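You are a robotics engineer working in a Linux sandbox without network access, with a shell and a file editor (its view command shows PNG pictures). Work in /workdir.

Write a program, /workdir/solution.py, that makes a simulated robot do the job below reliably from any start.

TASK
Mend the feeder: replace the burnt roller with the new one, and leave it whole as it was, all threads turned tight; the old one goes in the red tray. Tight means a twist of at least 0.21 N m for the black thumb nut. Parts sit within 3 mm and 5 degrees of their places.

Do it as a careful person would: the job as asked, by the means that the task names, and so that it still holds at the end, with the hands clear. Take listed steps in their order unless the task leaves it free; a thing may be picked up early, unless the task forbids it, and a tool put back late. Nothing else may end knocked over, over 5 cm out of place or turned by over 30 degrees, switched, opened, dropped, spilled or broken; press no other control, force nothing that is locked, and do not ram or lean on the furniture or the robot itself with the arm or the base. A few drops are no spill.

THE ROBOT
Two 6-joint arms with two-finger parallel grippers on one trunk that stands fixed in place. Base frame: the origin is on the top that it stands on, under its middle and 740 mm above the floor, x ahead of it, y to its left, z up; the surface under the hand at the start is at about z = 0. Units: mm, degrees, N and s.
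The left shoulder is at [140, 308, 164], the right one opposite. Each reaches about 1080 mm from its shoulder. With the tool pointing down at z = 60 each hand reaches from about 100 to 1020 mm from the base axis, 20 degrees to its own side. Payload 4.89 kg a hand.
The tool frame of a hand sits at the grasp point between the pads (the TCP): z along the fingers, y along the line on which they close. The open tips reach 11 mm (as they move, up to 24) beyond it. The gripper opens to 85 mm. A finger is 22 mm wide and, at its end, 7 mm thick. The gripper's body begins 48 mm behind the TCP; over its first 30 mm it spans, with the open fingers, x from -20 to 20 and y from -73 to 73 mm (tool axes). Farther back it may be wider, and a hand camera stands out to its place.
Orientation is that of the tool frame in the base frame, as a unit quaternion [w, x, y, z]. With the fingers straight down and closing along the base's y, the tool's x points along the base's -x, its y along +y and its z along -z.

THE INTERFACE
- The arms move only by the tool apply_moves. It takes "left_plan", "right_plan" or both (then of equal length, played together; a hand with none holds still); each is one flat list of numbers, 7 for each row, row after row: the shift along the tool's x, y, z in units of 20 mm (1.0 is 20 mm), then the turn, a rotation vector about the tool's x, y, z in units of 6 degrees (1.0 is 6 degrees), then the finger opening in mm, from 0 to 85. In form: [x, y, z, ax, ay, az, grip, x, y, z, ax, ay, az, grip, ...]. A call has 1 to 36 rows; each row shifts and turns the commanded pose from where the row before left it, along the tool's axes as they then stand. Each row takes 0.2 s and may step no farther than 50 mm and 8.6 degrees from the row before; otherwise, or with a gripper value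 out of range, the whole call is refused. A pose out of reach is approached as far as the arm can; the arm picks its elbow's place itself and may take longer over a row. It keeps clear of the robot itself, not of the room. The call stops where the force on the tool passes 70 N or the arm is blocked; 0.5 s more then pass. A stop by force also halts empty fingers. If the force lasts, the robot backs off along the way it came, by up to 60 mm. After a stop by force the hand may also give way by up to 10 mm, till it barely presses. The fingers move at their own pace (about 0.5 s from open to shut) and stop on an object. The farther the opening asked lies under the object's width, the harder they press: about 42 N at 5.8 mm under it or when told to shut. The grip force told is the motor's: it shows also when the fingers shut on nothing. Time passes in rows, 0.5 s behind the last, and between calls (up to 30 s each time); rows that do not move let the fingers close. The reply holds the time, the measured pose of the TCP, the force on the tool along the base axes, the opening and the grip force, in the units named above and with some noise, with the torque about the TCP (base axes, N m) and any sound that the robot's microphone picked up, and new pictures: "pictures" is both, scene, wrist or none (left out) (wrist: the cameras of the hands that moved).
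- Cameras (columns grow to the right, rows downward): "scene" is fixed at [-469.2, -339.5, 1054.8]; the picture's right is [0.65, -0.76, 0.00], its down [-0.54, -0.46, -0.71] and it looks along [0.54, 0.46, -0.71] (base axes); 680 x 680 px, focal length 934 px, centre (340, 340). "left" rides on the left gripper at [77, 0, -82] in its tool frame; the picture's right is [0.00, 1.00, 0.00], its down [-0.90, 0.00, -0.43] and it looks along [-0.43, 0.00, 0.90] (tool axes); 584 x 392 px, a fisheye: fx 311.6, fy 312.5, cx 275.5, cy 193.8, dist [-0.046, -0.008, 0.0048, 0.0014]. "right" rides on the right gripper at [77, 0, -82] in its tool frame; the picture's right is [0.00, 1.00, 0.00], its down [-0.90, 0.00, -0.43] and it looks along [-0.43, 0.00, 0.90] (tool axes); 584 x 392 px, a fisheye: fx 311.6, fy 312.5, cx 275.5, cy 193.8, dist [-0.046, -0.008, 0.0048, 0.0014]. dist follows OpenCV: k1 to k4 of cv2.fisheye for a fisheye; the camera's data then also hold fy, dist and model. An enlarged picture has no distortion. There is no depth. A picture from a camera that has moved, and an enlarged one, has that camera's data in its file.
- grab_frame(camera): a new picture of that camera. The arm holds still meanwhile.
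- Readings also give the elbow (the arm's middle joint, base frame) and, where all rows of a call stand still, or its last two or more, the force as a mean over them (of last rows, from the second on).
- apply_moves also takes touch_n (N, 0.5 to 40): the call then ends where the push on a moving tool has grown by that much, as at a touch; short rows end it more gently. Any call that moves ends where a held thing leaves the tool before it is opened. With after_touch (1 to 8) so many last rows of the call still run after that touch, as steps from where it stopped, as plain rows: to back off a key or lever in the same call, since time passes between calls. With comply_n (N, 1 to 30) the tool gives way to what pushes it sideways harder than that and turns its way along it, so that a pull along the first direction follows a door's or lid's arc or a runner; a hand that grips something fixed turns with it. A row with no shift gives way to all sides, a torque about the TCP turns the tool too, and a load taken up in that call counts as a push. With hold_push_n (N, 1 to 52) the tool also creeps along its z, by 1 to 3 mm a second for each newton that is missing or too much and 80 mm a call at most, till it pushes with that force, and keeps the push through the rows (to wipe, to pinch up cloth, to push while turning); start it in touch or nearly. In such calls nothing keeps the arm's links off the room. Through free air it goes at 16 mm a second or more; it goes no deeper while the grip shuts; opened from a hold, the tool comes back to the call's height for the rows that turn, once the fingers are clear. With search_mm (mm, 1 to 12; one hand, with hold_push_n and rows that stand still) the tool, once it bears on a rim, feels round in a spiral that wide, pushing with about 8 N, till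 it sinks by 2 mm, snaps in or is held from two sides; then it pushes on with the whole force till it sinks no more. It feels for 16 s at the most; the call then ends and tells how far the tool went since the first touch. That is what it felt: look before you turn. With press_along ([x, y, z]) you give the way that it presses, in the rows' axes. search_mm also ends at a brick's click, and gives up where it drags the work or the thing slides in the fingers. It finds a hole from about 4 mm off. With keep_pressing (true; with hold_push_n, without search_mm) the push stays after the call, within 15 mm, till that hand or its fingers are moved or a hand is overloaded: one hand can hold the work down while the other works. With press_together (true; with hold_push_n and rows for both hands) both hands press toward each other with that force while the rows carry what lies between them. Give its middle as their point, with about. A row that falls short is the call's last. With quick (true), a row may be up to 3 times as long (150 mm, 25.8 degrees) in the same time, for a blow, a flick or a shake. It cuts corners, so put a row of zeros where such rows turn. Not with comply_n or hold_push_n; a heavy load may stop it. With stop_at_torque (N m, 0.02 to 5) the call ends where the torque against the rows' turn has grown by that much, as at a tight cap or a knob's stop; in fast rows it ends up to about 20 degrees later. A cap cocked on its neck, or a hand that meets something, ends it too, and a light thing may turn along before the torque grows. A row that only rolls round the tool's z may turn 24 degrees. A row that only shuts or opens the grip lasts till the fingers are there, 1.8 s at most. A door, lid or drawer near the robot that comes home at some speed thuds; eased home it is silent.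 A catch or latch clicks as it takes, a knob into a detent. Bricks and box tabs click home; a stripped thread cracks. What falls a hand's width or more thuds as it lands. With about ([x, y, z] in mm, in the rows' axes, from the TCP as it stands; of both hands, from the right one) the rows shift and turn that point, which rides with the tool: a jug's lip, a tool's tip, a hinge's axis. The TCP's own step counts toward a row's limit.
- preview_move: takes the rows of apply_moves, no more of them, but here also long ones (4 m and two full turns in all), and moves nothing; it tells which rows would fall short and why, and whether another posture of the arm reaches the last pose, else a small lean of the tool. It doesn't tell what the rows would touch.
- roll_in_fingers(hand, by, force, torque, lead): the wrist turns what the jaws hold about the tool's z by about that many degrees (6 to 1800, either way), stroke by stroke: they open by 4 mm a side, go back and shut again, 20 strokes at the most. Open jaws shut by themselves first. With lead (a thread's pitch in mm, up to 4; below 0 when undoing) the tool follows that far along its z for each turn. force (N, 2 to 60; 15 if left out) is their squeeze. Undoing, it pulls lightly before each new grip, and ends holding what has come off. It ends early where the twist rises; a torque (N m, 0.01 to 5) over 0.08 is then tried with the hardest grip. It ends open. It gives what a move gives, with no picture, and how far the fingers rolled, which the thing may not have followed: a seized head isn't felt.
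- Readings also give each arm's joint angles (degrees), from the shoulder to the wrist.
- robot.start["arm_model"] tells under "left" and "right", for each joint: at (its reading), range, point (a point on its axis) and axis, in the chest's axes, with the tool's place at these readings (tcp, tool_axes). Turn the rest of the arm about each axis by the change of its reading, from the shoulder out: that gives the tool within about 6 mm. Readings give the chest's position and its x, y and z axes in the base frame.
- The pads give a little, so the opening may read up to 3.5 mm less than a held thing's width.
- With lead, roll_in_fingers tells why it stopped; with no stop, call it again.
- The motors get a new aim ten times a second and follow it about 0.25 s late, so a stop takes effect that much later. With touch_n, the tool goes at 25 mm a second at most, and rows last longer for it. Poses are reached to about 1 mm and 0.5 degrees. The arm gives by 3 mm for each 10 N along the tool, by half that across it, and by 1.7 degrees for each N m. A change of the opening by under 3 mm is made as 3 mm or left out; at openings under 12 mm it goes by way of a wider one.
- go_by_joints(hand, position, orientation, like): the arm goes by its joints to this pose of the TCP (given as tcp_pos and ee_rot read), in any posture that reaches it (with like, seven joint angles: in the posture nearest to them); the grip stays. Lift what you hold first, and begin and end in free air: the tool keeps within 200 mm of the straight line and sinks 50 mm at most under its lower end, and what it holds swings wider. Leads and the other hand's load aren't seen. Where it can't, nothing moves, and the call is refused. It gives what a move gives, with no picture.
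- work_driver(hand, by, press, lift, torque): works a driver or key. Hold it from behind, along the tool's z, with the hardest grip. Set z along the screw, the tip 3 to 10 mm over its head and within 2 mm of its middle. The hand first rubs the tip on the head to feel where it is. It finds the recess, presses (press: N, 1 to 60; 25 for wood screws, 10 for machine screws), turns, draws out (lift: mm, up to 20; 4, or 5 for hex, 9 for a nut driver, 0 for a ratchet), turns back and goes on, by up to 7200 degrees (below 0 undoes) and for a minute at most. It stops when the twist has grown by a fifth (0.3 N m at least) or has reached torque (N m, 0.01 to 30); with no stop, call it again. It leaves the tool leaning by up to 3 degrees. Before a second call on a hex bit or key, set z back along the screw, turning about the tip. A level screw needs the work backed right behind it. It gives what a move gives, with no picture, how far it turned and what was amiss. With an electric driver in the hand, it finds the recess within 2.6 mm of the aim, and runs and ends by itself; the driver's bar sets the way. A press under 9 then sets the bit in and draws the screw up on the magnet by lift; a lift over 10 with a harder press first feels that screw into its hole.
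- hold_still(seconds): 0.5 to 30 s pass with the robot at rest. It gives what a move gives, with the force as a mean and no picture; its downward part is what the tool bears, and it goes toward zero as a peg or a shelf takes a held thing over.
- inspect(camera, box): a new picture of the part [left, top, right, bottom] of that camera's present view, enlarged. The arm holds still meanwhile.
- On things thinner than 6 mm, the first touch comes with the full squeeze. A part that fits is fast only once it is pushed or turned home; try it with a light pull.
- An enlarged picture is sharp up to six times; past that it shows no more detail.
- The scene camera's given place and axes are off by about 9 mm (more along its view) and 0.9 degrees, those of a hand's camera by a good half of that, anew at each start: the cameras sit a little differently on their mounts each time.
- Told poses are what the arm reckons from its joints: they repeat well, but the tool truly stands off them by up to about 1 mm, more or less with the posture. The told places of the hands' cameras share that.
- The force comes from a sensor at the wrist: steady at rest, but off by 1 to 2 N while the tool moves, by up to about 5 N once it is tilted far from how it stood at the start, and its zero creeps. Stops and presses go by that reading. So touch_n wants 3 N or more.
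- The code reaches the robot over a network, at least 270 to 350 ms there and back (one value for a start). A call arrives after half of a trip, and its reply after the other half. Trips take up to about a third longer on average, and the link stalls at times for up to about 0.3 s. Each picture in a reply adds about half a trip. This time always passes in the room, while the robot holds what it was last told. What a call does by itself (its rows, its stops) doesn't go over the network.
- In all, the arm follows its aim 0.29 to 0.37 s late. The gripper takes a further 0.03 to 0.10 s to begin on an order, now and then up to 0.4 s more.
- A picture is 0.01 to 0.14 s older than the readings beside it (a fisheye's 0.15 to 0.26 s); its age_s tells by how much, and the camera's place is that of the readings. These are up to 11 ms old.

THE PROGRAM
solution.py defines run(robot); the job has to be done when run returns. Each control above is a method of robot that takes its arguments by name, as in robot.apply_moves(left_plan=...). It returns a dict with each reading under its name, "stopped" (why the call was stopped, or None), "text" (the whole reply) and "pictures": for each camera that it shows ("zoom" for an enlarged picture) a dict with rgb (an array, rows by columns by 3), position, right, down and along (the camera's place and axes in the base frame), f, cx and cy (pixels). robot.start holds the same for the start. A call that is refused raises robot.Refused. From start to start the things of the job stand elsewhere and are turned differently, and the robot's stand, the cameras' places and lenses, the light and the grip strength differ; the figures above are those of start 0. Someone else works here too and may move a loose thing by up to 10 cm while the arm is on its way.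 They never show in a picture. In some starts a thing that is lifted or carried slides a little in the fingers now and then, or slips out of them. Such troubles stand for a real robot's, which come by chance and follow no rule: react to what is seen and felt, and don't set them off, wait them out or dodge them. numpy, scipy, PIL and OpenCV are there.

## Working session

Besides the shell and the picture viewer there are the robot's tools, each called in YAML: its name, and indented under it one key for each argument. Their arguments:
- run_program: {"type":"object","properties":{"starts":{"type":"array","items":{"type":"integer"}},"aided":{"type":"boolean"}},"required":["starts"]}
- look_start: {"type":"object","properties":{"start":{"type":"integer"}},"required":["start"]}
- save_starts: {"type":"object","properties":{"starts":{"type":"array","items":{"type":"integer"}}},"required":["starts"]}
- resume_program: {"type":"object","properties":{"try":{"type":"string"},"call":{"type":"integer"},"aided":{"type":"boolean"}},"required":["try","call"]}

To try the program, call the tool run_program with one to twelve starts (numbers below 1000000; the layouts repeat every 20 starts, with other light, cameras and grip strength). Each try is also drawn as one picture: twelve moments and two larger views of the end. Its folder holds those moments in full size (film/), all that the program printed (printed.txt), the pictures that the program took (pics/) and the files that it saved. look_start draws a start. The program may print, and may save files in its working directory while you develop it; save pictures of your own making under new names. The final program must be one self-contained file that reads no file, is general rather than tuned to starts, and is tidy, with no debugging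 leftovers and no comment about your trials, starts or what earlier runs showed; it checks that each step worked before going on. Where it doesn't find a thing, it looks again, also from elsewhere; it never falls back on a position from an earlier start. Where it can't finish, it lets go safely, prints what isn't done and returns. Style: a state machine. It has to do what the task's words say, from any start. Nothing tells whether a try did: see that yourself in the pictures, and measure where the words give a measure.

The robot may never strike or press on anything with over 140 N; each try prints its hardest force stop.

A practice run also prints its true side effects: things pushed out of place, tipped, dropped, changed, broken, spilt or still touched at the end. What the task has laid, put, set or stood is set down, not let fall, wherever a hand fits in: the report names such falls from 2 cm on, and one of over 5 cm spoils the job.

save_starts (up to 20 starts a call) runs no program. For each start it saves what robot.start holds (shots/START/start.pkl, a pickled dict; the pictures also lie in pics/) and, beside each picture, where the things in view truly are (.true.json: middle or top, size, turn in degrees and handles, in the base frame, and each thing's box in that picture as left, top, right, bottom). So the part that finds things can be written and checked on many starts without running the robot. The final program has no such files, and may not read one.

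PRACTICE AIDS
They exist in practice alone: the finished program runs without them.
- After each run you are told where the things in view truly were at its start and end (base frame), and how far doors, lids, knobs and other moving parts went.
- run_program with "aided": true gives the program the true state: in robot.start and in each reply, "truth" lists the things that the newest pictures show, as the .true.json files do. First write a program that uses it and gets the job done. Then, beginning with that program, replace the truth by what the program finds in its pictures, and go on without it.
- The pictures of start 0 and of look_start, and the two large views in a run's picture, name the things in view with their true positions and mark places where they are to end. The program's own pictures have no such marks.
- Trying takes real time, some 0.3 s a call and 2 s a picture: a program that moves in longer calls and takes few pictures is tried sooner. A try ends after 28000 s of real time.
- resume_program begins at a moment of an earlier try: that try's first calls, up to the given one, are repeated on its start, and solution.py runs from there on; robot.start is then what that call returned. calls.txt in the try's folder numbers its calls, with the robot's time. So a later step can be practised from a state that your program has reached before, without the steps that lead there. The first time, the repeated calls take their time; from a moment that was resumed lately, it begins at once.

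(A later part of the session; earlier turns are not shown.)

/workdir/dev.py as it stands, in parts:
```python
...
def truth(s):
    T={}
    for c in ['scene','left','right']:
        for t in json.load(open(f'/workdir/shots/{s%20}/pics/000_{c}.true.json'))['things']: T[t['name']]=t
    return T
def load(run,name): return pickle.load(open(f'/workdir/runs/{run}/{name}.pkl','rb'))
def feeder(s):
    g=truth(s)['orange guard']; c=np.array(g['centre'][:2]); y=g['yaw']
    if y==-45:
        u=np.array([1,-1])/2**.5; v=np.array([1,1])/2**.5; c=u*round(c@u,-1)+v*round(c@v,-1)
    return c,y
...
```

View /workdir/v/a.png

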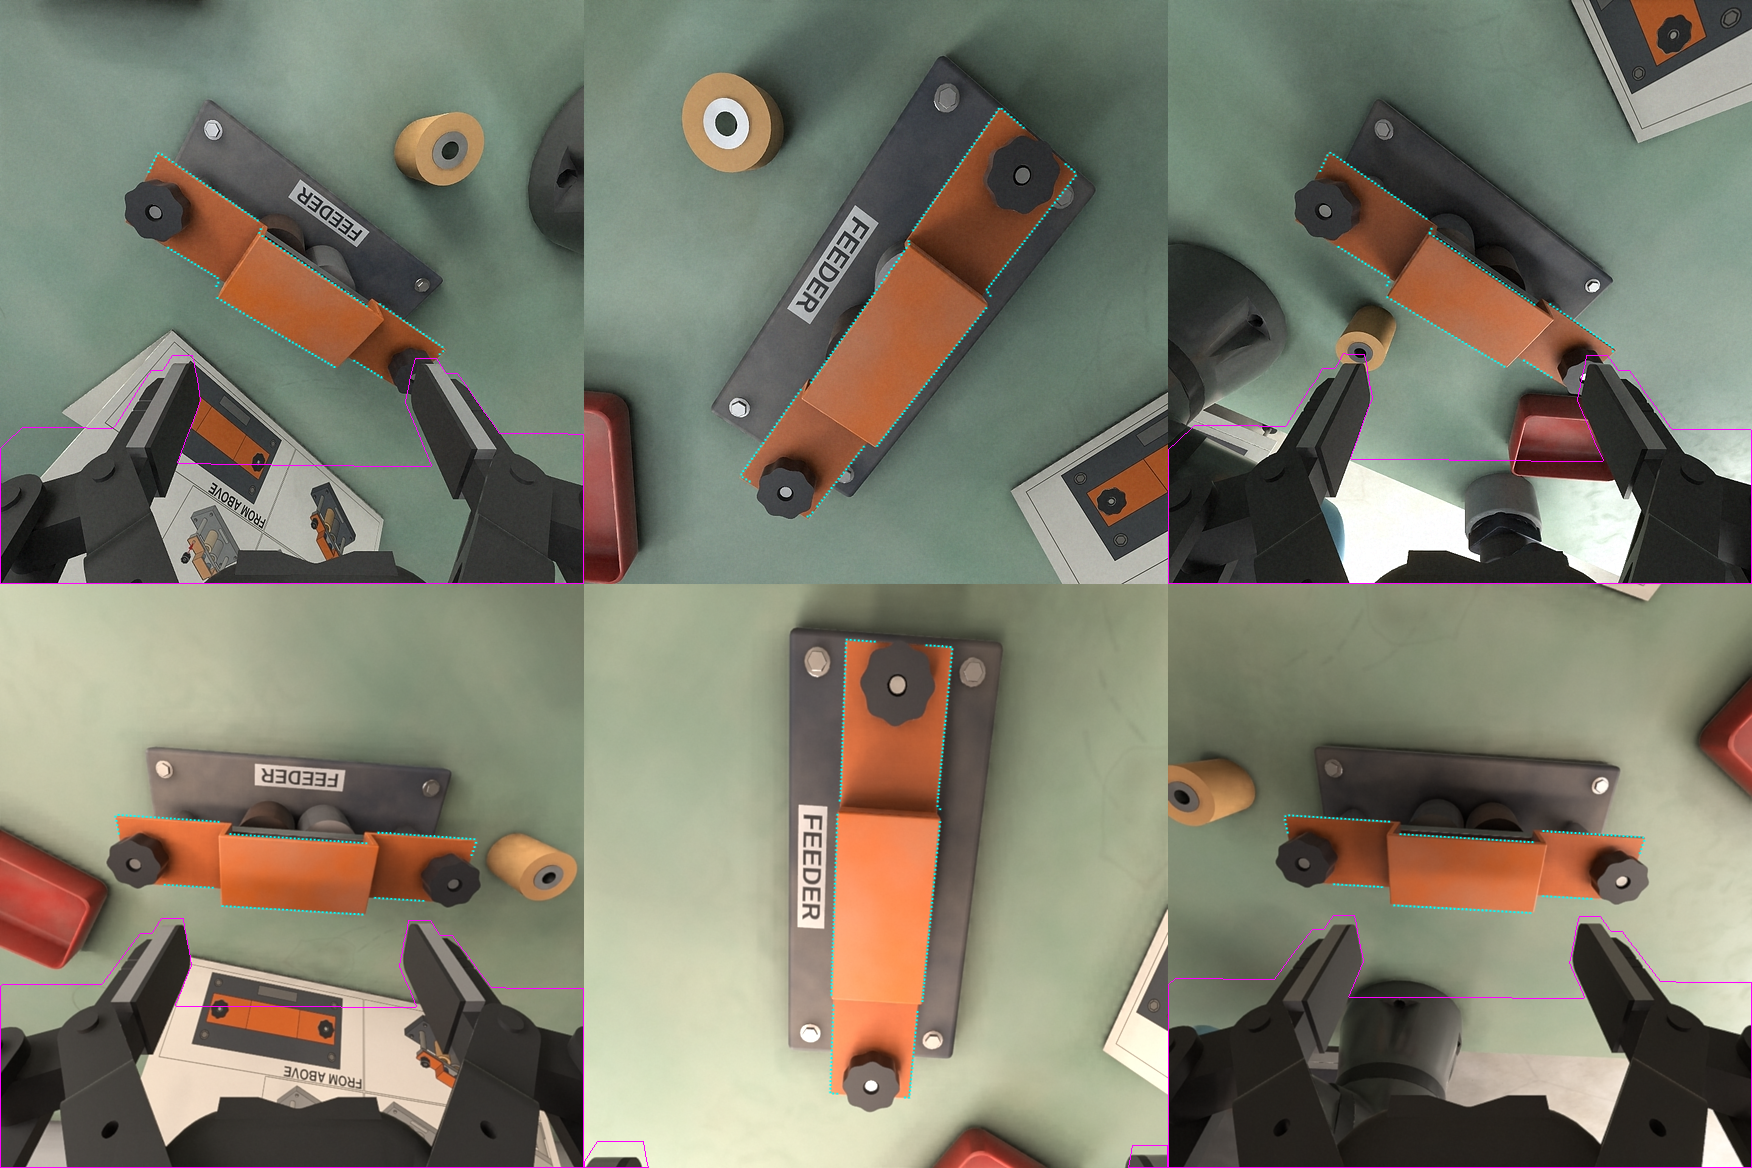

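```bash
cd /workdir && ls && cat src/1_shapes.py && cat src/3_vision.py
```

```text
__pycache__
dev.py
mont.py
pics
runs
shots
solution.py
src
start0
t1.py
t2.py
t_top.py
v
xlib.py
import math

import cv2
import numpy as np
from scipy.spatial.transform import Rotation

# ------------------------------------------------------------------ geometry
# A pose is a 4 x 4 matrix. Lengths are mm, angles degrees.


def shift(x=0.0, y=0.0, z=0.0):
    pose = np.eye(4)
    pose[:3, 3] = x, y, z
    return pose


def turn(x=0.0, y=0.0, z=0.0):
    pose = np.eye(4)
    pose[:3, :3] = Rotation.from_rotvec([x, y, z], degrees=True).as_matrix()
    return pose


def inverse(pose):
    return np.linalg.inv(pose)


def apply(pose, points):
    return np.asarray(points, float) @ pose[:3, :3].T + pose[:3, 3]


def spin_of(pose):
    return Rotation.from_matrix(pose[:3, :3]).as_rotvec(degrees=True)


def heading(pose):
    return math.degrees(math.atan2(pose[1, 0], pose[0, 0]))


def lean_of(pose):
    """The angle between a pose's z axis and straight up."""
    return math.degrees(math.acos(np.clip(pose[2, 2], -1, 1)))


def wrap(angle, period=360.0):
    return (angle + period / 2) % period - period / 2


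def nudged(pose, step):
    """The pose shifted by step[:3] and turned by step[3:], in its own axes."""
    return pose @ shift(*step[:3]) @ turn(*step[3:])


def apart(a, b):
    """The distance between two poses, seen from above."""
    return float(np.hypot(*(a[:2, 3] - b[:2, 3])))


def block(xs, ys, zs):
    return np.array([(x, y, z) for x in xs for y in ys for z in zs], float)


def drum(radius, zs, sides=40, at=(0.0, 0.0)):
    a = np.arange(sides) * 2 * np.pi / sides
    return np.array([(at[0] + radius * c, at[1] + radius * s, z)
                     for z in zs for c, s in zip(np.cos(a), np.sin(a))])


def knob(core, lobe, centre, zs):
    lobes = [drum(lobe, zs, 12, (centre * math.cos(a), centre * math.sin(a)))
             for a in np.arange(8) * np.pi / 4]
    return [drum(core, zs, 24)] + lobes


def tip_reach(gap):
    """How far the finger tips stand beyond the grasp point at this opening."""
    return float(np.interp(gap, [0, 22, 29, 34, 43, 60, 72, 85],
                           [24.3, 24.1, 23.7, 23.3, 22.1, 19.1, 15.7, 10.8]))


def finger_solids(gap):
    """What the gripper hides from its own camera, in the tool's frame."""
    tip, solids = tip_reach(gap), [block((-38, 38), (-40, 40), (-75, -50))]
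    for side in (-1, 1):
        y = lambda *outward: [side * (gap / 2 + o) for o in outward]
        solids.append(block((-11.5, 11.5), y(0, 8), (tip - 38, tip + 0.3)))
        solids.append(block((-8, 8), y(6, 15), (tip - 38, tip - 4)))
        solids.append(np.vstack([block((-18, 18), y(3, 32), (tip - 50, tip - 38)),
                                 block((-20, 20), (side * 5, side * 75), (-55,))]))
    return solids


# -------------------------------------------------------------------- vision

TABLE_TINT = np.array([-0.15, -0.10])    # log(red / green) and log(blue / green) of the table top


def ramp(values, zero, one):
    return np.clip((values - zero) / (one - zero), 0, 1)


class Lens:
    """What has been learnt about one camera: its colour cast and how it sits on its mount."""

    def __init__(self):
        self.gains = None
        self.mount = np.eye(4)

    def balance(self, rgb):
        """Takes the colour cast from the green table top, which fills much of a wide view."""
        log = np.log(cv2.GaussianBlur(rgb, (0, 0), 2).astype(np.float32) + 4)
        tint = log[..., ::2] - log[..., 1:2]
        green = (tint.sum(2) < -0.12) & (tint.max(2) < 0.03) & (log[..., 1] > 3.7)
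        if green.mean() > 0.03:
            red, blue = np.exp(TABLE_TINT - np.median(tint[green], 0))
            self.gains = np.float32([red, 1, blue])


class View:
    """A picture together with the place of its camera and of the fingers in it."""

    def __init__(self, picture, lens, tool=None, gap=85.0):
        self.lens, self.tool, self.gap = lens, tool, gap
        self.raw = picture["rgb"]
        self.height, self.width = self.raw.shape[:2]
        self.focal = np.array([picture["f"], picture.get("fy", picture["f"])], float)
        self.centre = np.array([picture["cx"], picture["cy"]], float) - 0.5
        self.bend = picture.get("dist")
        self.told = shift(*picture["position"])
        axes = np.array([picture[k] for k in ("right", "down", "along")], float).T
        self.told[:3, :3] = Rotation.from_matrix(axes).as_matrix()
        if lens.gains is None:
            lens.balance(self.raw)
        self.cache = {}

    @property
    def pose(self):
        return self.told @ self.lens.mount

    def flat(self, points):
        """Points as an ideal pinhole camera of focal length 1 sees them."""
        local = apply(inverse(self.pose), points)
        return local[..., :2] / np.maximum(local[..., 2:], 1e-3)

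    def pixels(self, points):
        flat = self.flat(points)
        if self.bend is not None:
            radius = np.linalg.norm(flat, axis=-1, keepdims=True) + 1e-9
            flat = flat * self.bent(np.arctan(radius)) / radius
        return flat * self.focal + self.centre

    def bent(self, angle):
        return angle * np.polyval([*self.bend[::-1], 1], angle ** 2)

    def on_level(self, pixels, z):
        """Where the rays through these pixels meet the level z; far off if they never do."""
        flat = (np.asarray(pixels, float) - self.centre) / self.focal
        if self.bend is not None:
            radius = np.linalg.norm(flat, axis=-1, keepdims=True) + 1e-9
            angles = np.linspace(0, 1.4, 300)
            flat = flat * np.tan(np.interp(radius, self.bent(angles), angles)) / radius
        rays = np.concatenate([flat, np.ones_like(flat[..., :1])], -1) @ self.pose[:3, :3].T
        eye = self.pose[:3, 3]
        return eye + rays * ((z - eye[2]) / np.minimum(rays[..., 2:], -1e-3))

    def within(self, pixels, border=2):
        x, y = pixels[..., 0], pixels[..., 1]
        inside = (x > border) & (y > border) & (x < self.width - 1 - border) & (y < self.height - 1 - border)
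        if self.bend is not None:
            inside &= np.linalg.norm((pixels - self.centre) / self.focal, axis=-1) < 0.93
        return inside

    def scale(self, point):
        """Pixels per mm at that point."""
        return self.focal[0] / np.linalg.norm(np.asarray(point) - self.pose[:3, 3])

    def sample(self, image, pixels):
        pixels = np.clip(pixels, -1e4, 1e4).astype(np.float32)
        return cv2.remap(image, pixels[..., 0], pixels[..., 1], cv2.INTER_LINEAR,
                         borderMode=cv2.BORDER_REPLICATE)

    def fingers(self):
        return [] if self.tool is None else [apply(self.tool, s) for s in finger_solids(self.gap)]

    def cover(self, solids):
        """The pixels that these convex solids would cover."""
        mask = np.zeros((self.height, self.width), np.uint8)
        for solid in solids:
            corners = solid[cv2.convexHull(np.float32(self.flat(solid)), returnPoints=False)[:, 0]]
            rim = np.linspace(corners, np.roll(corners, -1, 0), 6, endpoint=False, axis=1)
            cv2.fillPoly(mask, [np.int32(np.clip(self.pixels(rim.reshape(-1, 3)), -3e3, 3e3) * 8)], 1, shift=3)
        return mask > 0

    def clear(self):
        """The pixels that show the room rather than the fingers or the lens's rim."""
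        if "clear" not in self.cache:
            grid = np.stack(np.meshgrid(np.arange(self.width), np.arange(self.height)), -1)
            self.cache["clear"] = self.within(grid, 0) & ~self.cover(self.fingers())
        return self.cache["clear"]

    def rgb(self):
        if "rgb" not in self.cache:
            gains = 1 if self.lens.gains is None else self.lens.gains
            self.cache["rgb"] = cv2.GaussianBlur(self.raw.astype(np.float32) * gains, (0, 0), 1.0)
        return self.cache["rgb"]

    def colour(self, name):
        """From 0 to 1 for each pixel: how well it fits the named colour."""
        if name not in self.cache:
            hue, purity, light = cv2.split(cv2.cvtColor(self.rgb(), cv2.COLOR_RGB2HSV))
            purity = purity * light / (light + 6)

            def near(middle, half, least):
                off = np.abs(wrap(hue - middle))
                return ramp(off, half * 1.2 + 1, half * 0.8 - 1) * ramp(purity, least * 0.7, least * 1.3)

            green = near(135, 50, 0.07) * ramp(purity, 0.5, 0.4)
            usual = np.median(light[green > 0.5]) if (green > 0.5).mean() > 0.01 else np.percentile(light, 70)
            makers = {
                "green": lambda: green,
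                "orange": lambda: near(20, 11, 0.30) * ramp(light / usual, 0.35, 0.55),
                "tan": lambda: near(31, 13, 0.25),
                "brown": lambda: near(20, 25, 0.16) * ramp(light / usual, 1.0, 0.8),
                "brass": lambda: near(46, 17, 0.42),
                "blue": lambda: near(210, 22, 0.35),
                "red": lambda: near(358, 12, 0.28),
                "black": lambda: ramp(light / usual, 0.72, 0.45) * ramp(purity * light / usual, 0.2, 0.12)
                * (1 - green * ramp(light / usual, 0.2, 0.35)),
                "grey": lambda: (1 - green) * ramp(purity, 0.36, 0.24) * ramp(light / usual, 0.3, 0.5),
                "white": lambda: (1 - green) * ramp(purity, 0.25, 0.17) * ramp(light / usual, 0.8, 1.0),
            }
            self.cache[name] = np.float32(makers[name]())
        return self.cache[name]

    def forget(self):
        self.cache = {}


def hull_of(flat):
    """The corners of the convex hull, in order, and the outward normals of its sides."""
    order = cv2.convexHull(np.float32(flat), returnPoints=False)[:, 0]
    sides = np.roll(flat[order], -1, 0) - flat[order]
    normals = np.c_[sides[:, 1], -sides[:, 0]] / (np.linalg.norm(sides, axis=1, keepdims=True) + 1e-12)
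    if normals[0] @ (flat[order].mean(0) - flat[order[0]]) > 0:
        normals = -normals
    return order, normals


def outline(view, solids, blockers):
    """Points on the visible rim of the solids, and the rim's outward normals in the picture."""
    shapes = [view.flat(s) for s in solids + blockers]
    hulls = [hull_of(flat) for flat in shapes]
    step = 4 / view.focal[0]
    points, sides, owners = [], [], []
    for index, solid in enumerate(solids):
        order, normals = hulls[index]
        ring = np.append(order, order[0])
        along = np.append(0, np.cumsum(np.linalg.norm(np.diff(shapes[index][ring], axis=0), axis=1)))
        marks = np.arange(step / 2, along[-1], max(step, along[-1] / 400))
        side = np.searchsorted(along, marks) - 1
        share = ((marks - along[side]) / (along[side + 1] - along[side]))[:, None]
        points.append(solid[ring[side]] * (1 - share) + solid[ring[side + 1]] * share)
        sides.append(solid[ring[side + 1]] - solid[ring[side]])
        owners.append(np.c_[np.full(len(side), index), normals[side]])
    points, sides, owners = np.vstack(points), np.vstack(sides), np.vstack(owners)
    flat, pixels = view.flat(points), view.pixels(points)
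    keep = view.within(pixels, 5)
    for index, (order, normals) in enumerate(hulls):
        depth = (flat @ normals.T - (shapes[index][order] * normals).sum(1)).max(1)
        keep &= (owners[:, 0] == index) | (depth > (0.1 if index < len(solids) else 1.2) * step)
    tangent = view.pixels(points + 0.1 * sides / np.linalg.norm(sides, axis=1, keepdims=True)) - pixels
    normals = np.c_[tangent[:, 1], -tangent[:, 0]] / (np.linalg.norm(tangent, axis=1, keepdims=True) + 1e-12)
    normals *= np.sign((normals * owners[:, 1:]).sum(1, keepdims=True))
    return points[keep], normals[keep]


def find_edges(view, colour, pixels, normals, reach):
    """How far along each normal the colour ends, in pixels, and how clearly (0 to 1)."""
    offsets = np.arange(-math.ceil(reach) - 4, math.ceil(reach) + 5.0)
    probes = pixels[:, None] + offsets[:, None] * normals[:, None]
    member, rgb = view.sample(view.colour(colour), probes), view.sample(view.rgb(), probes)
    ends = np.clip(np.maximum(member[:, :-8], member[:, 1:-7]) - np.minimum(member[:, 8:], member[:, 7:-1]), 0, 1)
    slope = np.linalg.norm(rgb[:, 2:] - rgb[:, :-2], axis=2)
    score = ends * np.sqrt(slope[:, 3:-3]) * np.exp(-0.5 * (offsets[4:-4] / reach) ** 2)
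    row, best = np.arange(len(pixels)), score.argmax(1)
    peak = best + 3
    for _ in range(2):
        peak = peak + np.stack([slope[row, peak + k] for k in (-1, 0, 1)]).argmax(0) - 1
    before, top, after = (slope[row, peak + k] for k in (-1, 0, 1))
    fine = np.clip(0.5 * (before - after) / np.minimum(before - 2 * top + after, -1e-6), -0.5, 0.5)
    return offsets[peak + 1] + fine, ramp(ends[row, best], 0.15, 0.5) * ramp(top, 2.5, 7)


def fit(kind, pose, views, doubt, reaches=(5, 2.5, 1.2, 0.8), blockers=(), mount_doubt=None):
    """Lays a thing's outline on the pictures; returns its pose and the share of the rim that agrees.

    doubt tells how far the pose may be off in its own six axes. With mount_doubt,
    the camera's seat on the hand is corrected as well.
    """
    lens = views[0].lens
    sigma = np.array([*doubt, *(mount_doubt or [0] * 6)], float)
    free = np.flatnonzero(sigma)
    first_mount, state, support = lens.mount, np.zeros(12), 0.0

    def misses(trial):
        lens.mount = nudged(first_mount, trial[6:])
        placed = nudged(pose, trial[:6])
        return np.concatenate([((view.pixels(apply(placed, points)) - found) * normals).sum(1) / scale
                               for view, points, normals, found, scale, _ in rims])

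    for reach in reaches:
        placed, rims = nudged(pose, state[:6]), []
        for view in views:
            points, normals = outline(view, [apply(placed, s) for s in kind.solids],
                                      view.fingers() + list(blockers))
            if len(points) > 5:
                pixels, scale = view.pixels(points), view.scale(placed[:3, 3])
                off, clarity = find_edges(view, kind.colour, pixels, normals, max(2, reach * scale))
                rims.append((view, apply(inverse(placed), points), normals,
                             pixels + off[:, None] * normals, scale, clarity))
        if not rims:
            return placed, 0.0
        clarity = np.concatenate([rim[5] for rim in rims])
        grain = np.concatenate([np.full(len(rim[5]), max(reach * 0.35, 0.7 / rim[4])) for rim in rims])
        miss = misses(state)
        slopes = np.stack([(misses(state + 0.01 * np.eye(12)[k]) - miss) / 0.01 for k in free], 1)
        step = np.zeros(len(free))
        for _ in range(6):
            weight = 0.2 * clarity / grain ** 2 / (1 + ((miss + slopes @ step) / grain) ** 2 / 2) ** 2
            step = -np.linalg.solve(slopes.T @ (slopes * weight[:, None]) + np.diag(sigma[free] ** -2),
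                                    slopes.T @ (weight * miss) + state[free] / sigma[free] ** 2)
        state[free] += step
        support = float(np.mean((np.abs(misses(state)) < 2 * grain) & (clarity > 0.3)))
    return nudged(pose, state[:6]), support
```

```bash
cd /workdir && cat dev.py && cat xlib.py && cat t2.py && cat solution.py && cat mont.py
```

```text
import pickle,json,numpy as np,cv2,glob,re
from t_top import proj
def truth(s):
    T={}
    for c in ['scene','left','right']:
        for t in json.load(open(f'/workdir/shots/{s%20}/pics/000_{c}.true.json'))['things']: T[t['name']]=t
    return T
def load(run,name): return pickle.load(open(f'/workdir/runs/{run}/{name}.pkl','rb'))
def feeder(s):
    g=truth(s)['orange guard']; c=np.array(g['centre'][:2]); y=g['yaw']
    if y==-45:
        u=np.array([1,-1])/2**.5; v=np.array([1,1])/2**.5; c=u*round(c@u,-1)+v*round(c@v,-1)
    return c,y
def Rz(a):
    a=np.radians(a); return np.array([[np.cos(a),-np.sin(a),0],[np.sin(a),np.cos(a),0],[0,0,1]])
STARTS=[0,1,2,4,5,7,9,11,14,16,17,18]
def grid(tiles,cols,out='/workdir/v/a.png'):
    h=max(t.shape[0] for t in tiles); w=max(t.shape[1] for t in tiles)
    im=np.zeros((h*((len(tiles)+cols-1)//cols),w*cols,3),np.uint8)
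    for i,t in enumerate(tiles):
        if t.ndim==2: t=np.repeat(t[...,None],3,2)
        im[i//cols*h:i//cols*h+t.shape[0],i%cols*w:i%cols*w+t.shape[1]]=t
    cv2.imwrite(out,im[...,::-1])
import types
def module(files=None):
    src=''.join(open(f).read() for f in (files or sorted(glob.glob('/workdir/src/*.py'))))
    m=types.ModuleType('fd'); import sys; sys.modules['fd']=m; exec(compile(src,'fd','exec'),m.__dict__); return m
def mkview(m,d,lens,h):
    st=d['state']; q=st[h+'_ee_rot']; T=m.shift(*st[h+'_tcp_pos']); T[:3,:3]=m.Rotation.from_quat([*q[1:],q[0]]).as_matrix()
    return m.View(d['pic'],lens,T,st[h+'_finger_gap'])
def draw(m,v,solids,blockers=(),size=None,fingers=True):
    im=v.raw.copy()
    P,N=m.outline(v,solids,v.fingers()+list(blockers))
    for p in v.pixels(P): cv2.circle(im,(int(p[0]*8),int(p[1]*8)),4,(0,255,255),-1,cv2.LINE_AA,3)
    if fingers and v.tool is not None:
        c,_=cv2.findContours(np.uint8(v.cover(v.fingers())),cv2.RETR_LIST,cv2.CHAIN_APPROX_NONE); cv2.drawContours(im,c,-1,(255,0,255),1)
    if size: im=cv2.resize(im,None,fx=size/im.shape[1],fy=size/im.shape[1],interpolation=cv2.INTER_AREA)
    return im
import numpy as np, math, pickle, os, time
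from scipy.spatial.transform import Rotation as Rot
def qmat(q): return Rot.from_quat([q[1],q[2],q[3],q[0]]).as_matrix()
def down(yaw):
    return Rot.from_euler('z',yaw,degrees=True).as_matrix()@np.diag([-1.,1,-1])
def log(*a):
    with open('log.txt','a') as f: print(*a,file=f)
class X:
    def __init__(s,robot):
        s.r=robot; s.last=robot.start; s.g={h:min(85,robot.start[h+'_finger_gap']) for h in('left','right')}
        s.c={h:s.pose(h) for h in s.g}; s.n=0; s.t0=time.time()
    def pose(s,h): return np.array(s.last[h+'_tcp_pos']),qmat(s.last[h+'_ee_rot'])
    def yaw(s,h):
        R=s.c[h][1]; return np.degrees(np.arctan2(-R[1,0],-R[0,0]))
    def rows(s,h,p,R,grip,step=30,turn=8):
        p0,R0=s.c[h]; p=np.array(p,float)
        rv=Rot.from_matrix(R0.T@R).as_rotvec()
        n=max(1,math.ceil(np.linalg.norm(p-p0)/step),math.ceil(np.degrees(np.linalg.norm(rv))/turn))
        out=[];Rc=R0
        for i in range(n):
            out.append([*(Rc.T@(p-p0)/n/20),*(np.degrees(rv)/n/6),grip]); Rc=Rc@Rot.from_rotvec(rv/n).as_matrix()
        return out
    def show(s,h,tag=''):
        r=s.last; R=qmat(r[h+'_ee_rot'])
        log(tag,'t%.0f/%.0f'%(r['time'],time.time()-s.t0),r[h+'_tcp_pos'],'y%.1f'%np.degrees(np.arctan2(-R[1,0],-R[0,0])),'F',r[h+'_force'],'T',r[h+'_torque'],'g',r[h+'_finger_gap'],r[h+'_finger_force'],'|',' / '.join(l[:70] for l in r['text'].split('\n') if l and not l.startswith(('left_','right_','time','chest','right joints allow','left joints allow'))))
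    def play(s,h,rows,tag='',**k):
        for i in range(0,len(rows),36):
            s.last=s.r.apply_moves(**{h+'_plan':[float(x) for r in rows[i:i+36] for x in r]},**k)
            if s.last['stopped']: break
        p,R=s.c[h]
        for r in rows:
            p=p+R@np.array(r[:3])*20; R=R@Rot.from_rotvec(np.radians(np.array(r[3:6])*6)).as_matrix()
        s.c[h]=(p,R); s.g[h]=rows[-1][6]
        if 'out of reach' in s.last['text']: s.show(h,'SHORT'); raise RuntimeError('short')
        if s.last['stopped'] or 'hold_push_n' in k or 'comply_n' in k: s.sync(h)
        if tag is not None: s.show(h,tag)
        return s.last
    def sync(s,h):
        p,R=s.pose(h); F=np.array(s.last[h+'_force']); s.c[h]=(p-F*np.array([.15,.15,.3]),R)
    def go(s,h,p,yaw=None,grip=None,step=30,tag='go',hold=0,**k):
        if grip is not None: s.g[h]=grip
        if yaw is None: yaw=s.yaw(h)
        return s.play(h,s.rows(h,p,down(yaw),s.g[h],step)+[[0]*6+[s.g[h]]]*hold,tag,**k)
    def z(s,h,z,**k):
        p=s.c[h][0].copy(); p[2]=z; return s.go(h,p,**k)
    def grip(s,h,g,n=1,**k):
        return s.play(h,[[0.]*6+[g]]*n,'grip',**k)
    def call(s,h,name,**k):
        s.last=getattr(s.r,name)(**k); s.show(h,name)
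        if name!='hold_still': s.sync(h); s.g[h]=min(85,s.last[h+'_finger_gap'])
        return s.last
    def shot(s,h,name,box=None):
        r=s.r.inspect(camera=h,box=box) if box else s.r.grab_frame(camera=h)
        p=r['pictures']['zoom' if box else h]
        pickle.dump(dict(pic=p,state={k:v for k,v in s.last.items() if k!='pictures'},truth=r.get('truth')),open(name+'.pkl','wb'))
        from PIL import Image
        Image.fromarray(p['rgb']).save('s_'+name+'.png')
        return r

def box(x,h,P,r):
    p,R=x.pose(h); c=p+R@np.array([77,0,-82.]); d=R.T@(np.array(P,float)-c)
    X=d[1]; Y=d@[-.902,0,-.431]; Z=d@[-.431,0,.902]; rr=np.hypot(X,Y); th=np.arctan2(rr,Z); td=th*(1-.046*th**2)
    u,v=275.5+311.6*td*X/rr,193.8+312*td*Y/rr; w=max(30,311*r/np.linalg.norm(d))
    return [int(max(0,u-w)),int(max(0,v-w)),int(min(584,u+w)),int(min(392,v+w))]
HB=[195,200,355,360]
from dev import *
import time,sys
m=module(); K=types.SimpleNamespace
def guard(L=108,W=22,H=46,z1=3,z2=24,t=3):
    return K(colour='orange',solids=[m.block((s*(H-t),s*L),(-W,W),(0,z1)) for s in(-1,1)]+[m.block((s*(H-t),s*H),(-W,W),(0,z2)) for s in(-1,1)]+[m.block((-H,H),(-W,W),(z2-t,z2))])
def calib(s,pre,G):
    c,y=feeder(s); h='left' if c[1]>0 else 'right'; lens=m.Lens(); run=f'010_start{s}'
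    mkview(m,load(run,'sv_'+h),lens,h)
    V=[mkview(m,load(run,f'{pre}{k}'),lens,h) for k in range(4)]
    F0=m.shift(*c,88)@m.turn(z=y); F=F0@m.shift(4,-3,0)@m.turn(z=2)
    for reaches,md in (((16,12,8,5),[6,6,6,.7,.7,.7]),((3,2,1.2,.8),[3,3,3,.5,.5,.5])):
        bl=[m.apply(F,m.drum(15.5,(3,21),16,(u,0))) for u in(-92,92)]
        F,sup=m.fit(G,F,V,[10,10,0,.1,.1,5],reaches,bl,md)
    return F,F0,sup,lens,V,bl
if __name__=='__main__':
  tiles=[]
  for s in STARTS:
    out=f'{s:2d}'
    for pre in('cal','calz'):
        t=time.time(); G=guard(); F,F0,sup,lens,V,bl=calib(s,pre,G); D=m.inverse(F0)@F
        out+=f' | {np.round(D[:2,3],2)} {np.round(m.spin_of(D),2)} sup {sup:.2f} {np.round(lens.mount[:3,3],1)} {np.round(m.spin_of(lens.mount),2)}'
    print(out)
    if s in(0,7): tiles+=[draw(m,v,[m.apply(F,q) for q in G.solids],bl) for v in V[1:]]
  grid(tiles,3)
import sys; sys.path.insert(0,'/workdir')
from xlib import *
import json
def RR(yaw,tilt): return Rot.from_euler('z',yaw,degrees=True).as_matrix()@np.diag([1.,-1,-1])@Rot.from_euler('y',tilt,degrees=True).as_matrix()
def run(robot):
    x=X(robot)
    T=[t for t in robot.start['truth']['things']] if isinstance(robot.start['truth'],dict) else robot.start['truth']
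    g=[t for t in T if t['name']=='orange guard'][0]; F=np.array(g['centre']); 
    def both(tl,tr):
        a=x.rows('left',*tl,85,40); b=x.rows('right',*tr,85,40); n=max(len(a),len(b)); z=[[0]*6+[85]]
        a+=z*(n-len(a)); b+=z*(n-len(b))
        x.last=robot.apply_moves(left_plan=[float(v) for r in a for v in r],right_plan=[float(v) for r in b for v in r]); x.c['left']=tl; x.c['right']=tr
        tl=(np.array(tl[0],float),tl[1]); x.show('left'); x.show('right')
    up=lambda h:(np.array([*x.c[h][0][:2],410.]),x.c[h][1])
    both(up('left'),up('right'))
    both((np.array([270,210,410.]),RR(180,25)),(np.array([270,-210,410.]),RR(180,25)))
    for c in('left','right','scene'): x.shot(c,'sv_'+c)
    h='left' if F[1]>0 else 'right'; o='left' if h=='right' else 'right'; s=1 if o=='left' else -1
    P=[340,s*170,450.] if abs(g['yaw']+45)<5 else [400,s*600,450.]
    x.play(o,x.rows(o,P,RR(180,0),85,40),'park')
    B=np.array([60,-s*420]); d=F[:2]-B; q1=np.degrees(np.arctan2(d[1],d[0]))-s*np.degrees(np.arcsin(133.5/np.hypot(*d)))
    x.play(h,x.rows(h,[F[0],F[1],380],RR(q1+180,0),85,40),'over')
    for k,(q7,z) in enumerate(((-135,320),(-45,180),(45,320),(135,180))):
        x.play(h,x.rows(h,[F[0],F[1],z],RR(q1+180-q7,0),85,40),'cal')
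        x.shot(h,f'cal{k}'); x.shot(h,f'calz{k}',box(x,h,F,115))
    rng=np.random.default_rng(1); P0=np.array([F[0],F[1],170.])
    for k in range(4):
        x.go(h,P0+[*rng.uniform(-40,40,2),30],tag=None); x.go(h,P0,tag=None); e0=x.pose(h)[0]-P0
        x.go(h,P0-[0,0,12],step=2,tag=None); e1=x.pose(h)[0]-P0+[0,0,12]
        es=[]
        for j in range(2):
            e=x.pose(h)[0]-P0+[0,0,12]; x.go(h,x.c[h][0]-e,tag=None); es.append(x.pose(h)[0]-P0+[0,0,12])
        log('err',*[np.round(e,1) for e in [e0,e1]+es])
import sys,glob
from PIL import Image, ImageDraw
def mont(fs,cols=3,w=480,out='/workdir/v/a.png'):
    ims=[Image.open(f).convert('RGB') for f in fs]
    ims=[i.resize((w,int(i.height*w/i.width)),Image.LANCZOS) for i in ims]
    rows=[ims[i:i+cols] for i in range(0,len(ims),cols)]
    H=[max(i.height for i in r) for r in rows]
    im=Image.new('RGB',(w*cols,sum(H))); d=ImageDraw.Draw(im); k=0
    for j,r in enumerate(rows):
        for i,a in enumerate(r):
            im.paste(a,(i*w,sum(H[:j]))); d.text((i*w+3,sum(H[:j])+3),fs[k].split('/')[-1],fill=(255,255,0)); k+=1
    im.save(out)
if __name__=='__main__':
    cols=int(sys.argv[1]); w=int(sys.argv[2]); mont(sys.argv[3:],cols,w)
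```

```bash
cd /workdir && python3 - <<'E'
import json
t=json.load(open('shots/0/pics/000_scene.true.json'))
for x in t['things']: print(x)
print([k for k in t])
from dev import *
for s in range(20):
    T=truth(s); c,y=feeder(s)
    o=f'{s:2d} F {np.round(c)} {y}'
    for n in T:
        if 'new' in n or 'tray' in n: o+=f" | {n} {np.round(T[n].get('centre',T[n].get('top')))} {T[n].get('yaw')}"
    print(o)
E
ls runs runs/010_start0; cat runs/010_start0/calls.txt | head -30
```

```text
{'name': 'metal drive roller', 'centre': [270.0, 272.0, 42.0], 'size': [43.0, 43.0, 48.0], 'yaw': -90.0, 'tilt': 0, 'foot_top_z': [18.0, 66.0], 'box': [329, 360, 354, 395]}
{'name': 'new roller', 'centre': [149.0, 281.0, 24.0], 'size': [43.0, 43.0, 48.0], 'yaw': -16.0, 'tilt': 0, 'foot_top_z': [0.0, 48.0], 'box': [269, 404, 300, 448]}
{'name': 'bridge bar', 'centre': [270.0, 250.0, 83.0], 'size': [216.0, 34.0, 10.0], 'yaw': -90.0, 'tilt': 0, 'foot_top_z': [78.0, 88.0], 'box': [319, 349, 422, 408]}
{'name': 'orange guard', 'centre': [270.0, 250.0, 100.0], 'size': [216.0, 44.0, 24.0], 'yaw': -90.0, 'tilt': 0, 'foot_top_z': [88.0, 112.0], 'box': [314, 323, 425, 405]}
{'name': 'black thumb nut', 'centre': [270.0, 342.0, 100.0], 'size': [29.0, 29.0, 18.0], 'yaw': -90.0, 'tilt': 0, 'foot_top_z': [91.0, 109.0], 'box': [314, 315, 319, 332]}
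{'name': 'black thumb nut', 'centre': [270.0, 158.0, 100.0], 'size': [29.0, 29.0, 18.0], 'yaw': -90.0, 'tilt': 0, 'foot_top_z': [91.0, 109.0], 'box': [396, 373, 418, 395]}
{'name': 'burnt roller', 'centre': [270.0, 228.0, 42.0], 'size': [43.0, 43.0, 48.0], 'yaw': -90.0, 'tilt': 0, 'foot_top_z': [18.0, 66.0], 'box': [352, 375, 382, 410]}
{'name': 'scrap', 'top': [157.0, 23.0, 4.0], 'size': [124.0, 94.0], 'yaw': -60.0}
{'name': 'leaflet', 'centre': [567.0, 368.0, 133.0], 'size': [420.0, 193.0, 265.0], 'yaw': -107.0, 'tilt': 0, 'foot_top_z': [0.0, 265.0], 'box': [304, 74, 540, 365]}
{'name': 'red tray', 'centre': [157.0, 23.0, 18.0], 'size': [130.0, 100.0, 35.0], 'yaw': -60.0, 'tilt': 0, 'foot_top_z': [0.0, 35.0], 'box': [378, 480, 484, 568]}
['time_s', 'things']
 0 F [270. 250.] -90.0 | new roller [149. 281.  24.] -16.0 | red tray [157.  23.  18.] -60.0
 1 F [ 226. -198.] -45.0 | new roller [  10. -137.   24.] 177.0 | red tray [ 414. -327.   18.] -52.0
 2 F [ 297. -269.] -45.0 | new roller [ 317. -120.   24.] -168.0 | red tray [ 268. -439.   18.] -140.0
 3 F [270. 150.] -90.0 | new roller [355. 300.  24.] -126.0 | red tray [159. -99.  18.] -114.0
 4 F [ 270. -150.] -90.0 | new roller [ 392. -204.   24.] -19.0
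 5 F [ 270. -250.] -90.0 | new roller [ 111. -231.   24.] -135.0 | red tray [ 315. -520.   18.] -63.0
 6 F [ 226. -198.] -45.0 | new roller [  15. -187.   24.] 1.0 | red tray [ 312. -426.   18.] -45.0
 7 F [ 297. -269.] -45.0 | new roller [ 166. -112.   24.] -101.0
 8 F [ 297. -269.] -45.0 | new roller [ 143. -162.   24.] 127.0 | red tray [ 295. -463.   18.] -45.0
 9 F [ 226. -198.] -45.0 | new roller [  -1. -263.   24.] 3.0 | red tray [ 318. -412.   18.] -32.0
10 F [270. -50.] -90.0 | new roller [145. -45.  24.] 137.0 | red tray [ 246. -280.   18.] -116.0
11 F [ 270. -150.] -90.0 | new roller [ 379. -150.   24.] 36.0 | red tray [ 239. -387.   18.] -62.0
12 F [ 226. -198.] -45.0 | new roller [  48. -105.   24.] 153.0 | red tray [ 339. -447.   18.] -18.0
13 F [270.  50.] -90.0 | new roller [141.  56.  24.] 6.0 | red tray [ 296. -214.   18.] -83.0
14 F [ 297. -269.] -45.0 | new roller [ 138. -107.   24.] -129.0 | red tray [ 419. -462.   18.] -38.0
15 F [270.  50.] -90.0 | new roller [255. 275.  24.] -41.0
16 F [270.  50.] -90.0 | new roller [377. 285.  24.] 127.0
17 F [ 270. -250.] -90.0 | new roller [246.  92.  24.] -91.0 | red tray [ 270. -502.   18.] -118.0
18 F [ 156. -127.] -45.0 | new roller [ -28. -256.   24.] 146.0
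19 F [270. -50.] -90.0 | new roller [166.  28.  24.] 139.0
runs:
002_start2
003_start13
004_start13
005_start13
006_start13
007_start13
008_start13
009_start13
009_start15
010_start0
010_start1
010_start11
010_start14
010_start16
010_start17
010_start18
010_start2
010_start4
010_start5
010_start7
010_start9

runs/010_start0:
cal0.pkl
cal1.pkl
cal2.pkl
cal3.pkl
calls.txt
calz0.pkl
calz1.pkl
calz2.pkl
calz3.pkl
film
film.png
log.txt
pics
printed.txt
s_cal0.png
s_cal1.png
s_cal2.png
s_cal3.png
s_calz0.png
s_calz1.png
s_calz2.png
s_calz3.png
s_sv_left.png
s_sv_right.png
s_sv_scene.png
solution.py
sv_left.pkl
sv_right.pkl
sv_scene.pkl
1 1.3 s apply_moves
2 4.5 s apply_moves
3 4.8 s grab_frame
4 5.5 s grab_frame
5 6.1 s grab_frame
6 10.0 s apply_moves
7 11.9 s apply_moves
8 16.3 s apply_moves
9 16.7 s grab_frame
10 17.5 s inspect
11 21.5 s apply_moves
12 21.8 s grab_frame
13 22.6 s inspect
14 26.6 s apply_moves
15 26.9 s grab_frame
16 27.6 s inspect
17 31.5 s apply_moves
18 31.9 s grab_frame
19 32.6 s inspect
20 34.5 s apply_moves
21 35.9 s apply_moves
22 38.4 s apply_moves
23 39.6 s apply_moves
24 40.8 s apply_moves
25 42.4 s apply_moves
26 43.9 s apply_moves
27 46.3 s apply_moves
28 47.5 s apply_moves
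29 49.0 s apply_moves
30 50.4 s apply_moves
```

```bash
cd /workdir && python3 mont.py 3 584 runs/010_start0/s_sv_left.png runs/010_start0/s_sv_right.png runs/010_start0/s_sv_scene.png runs/010_start18/s_sv_left.png runs/010_start18/s_sv_right.png runs/010_start18/s_sv_scene.png
```

```text
(no output)
```

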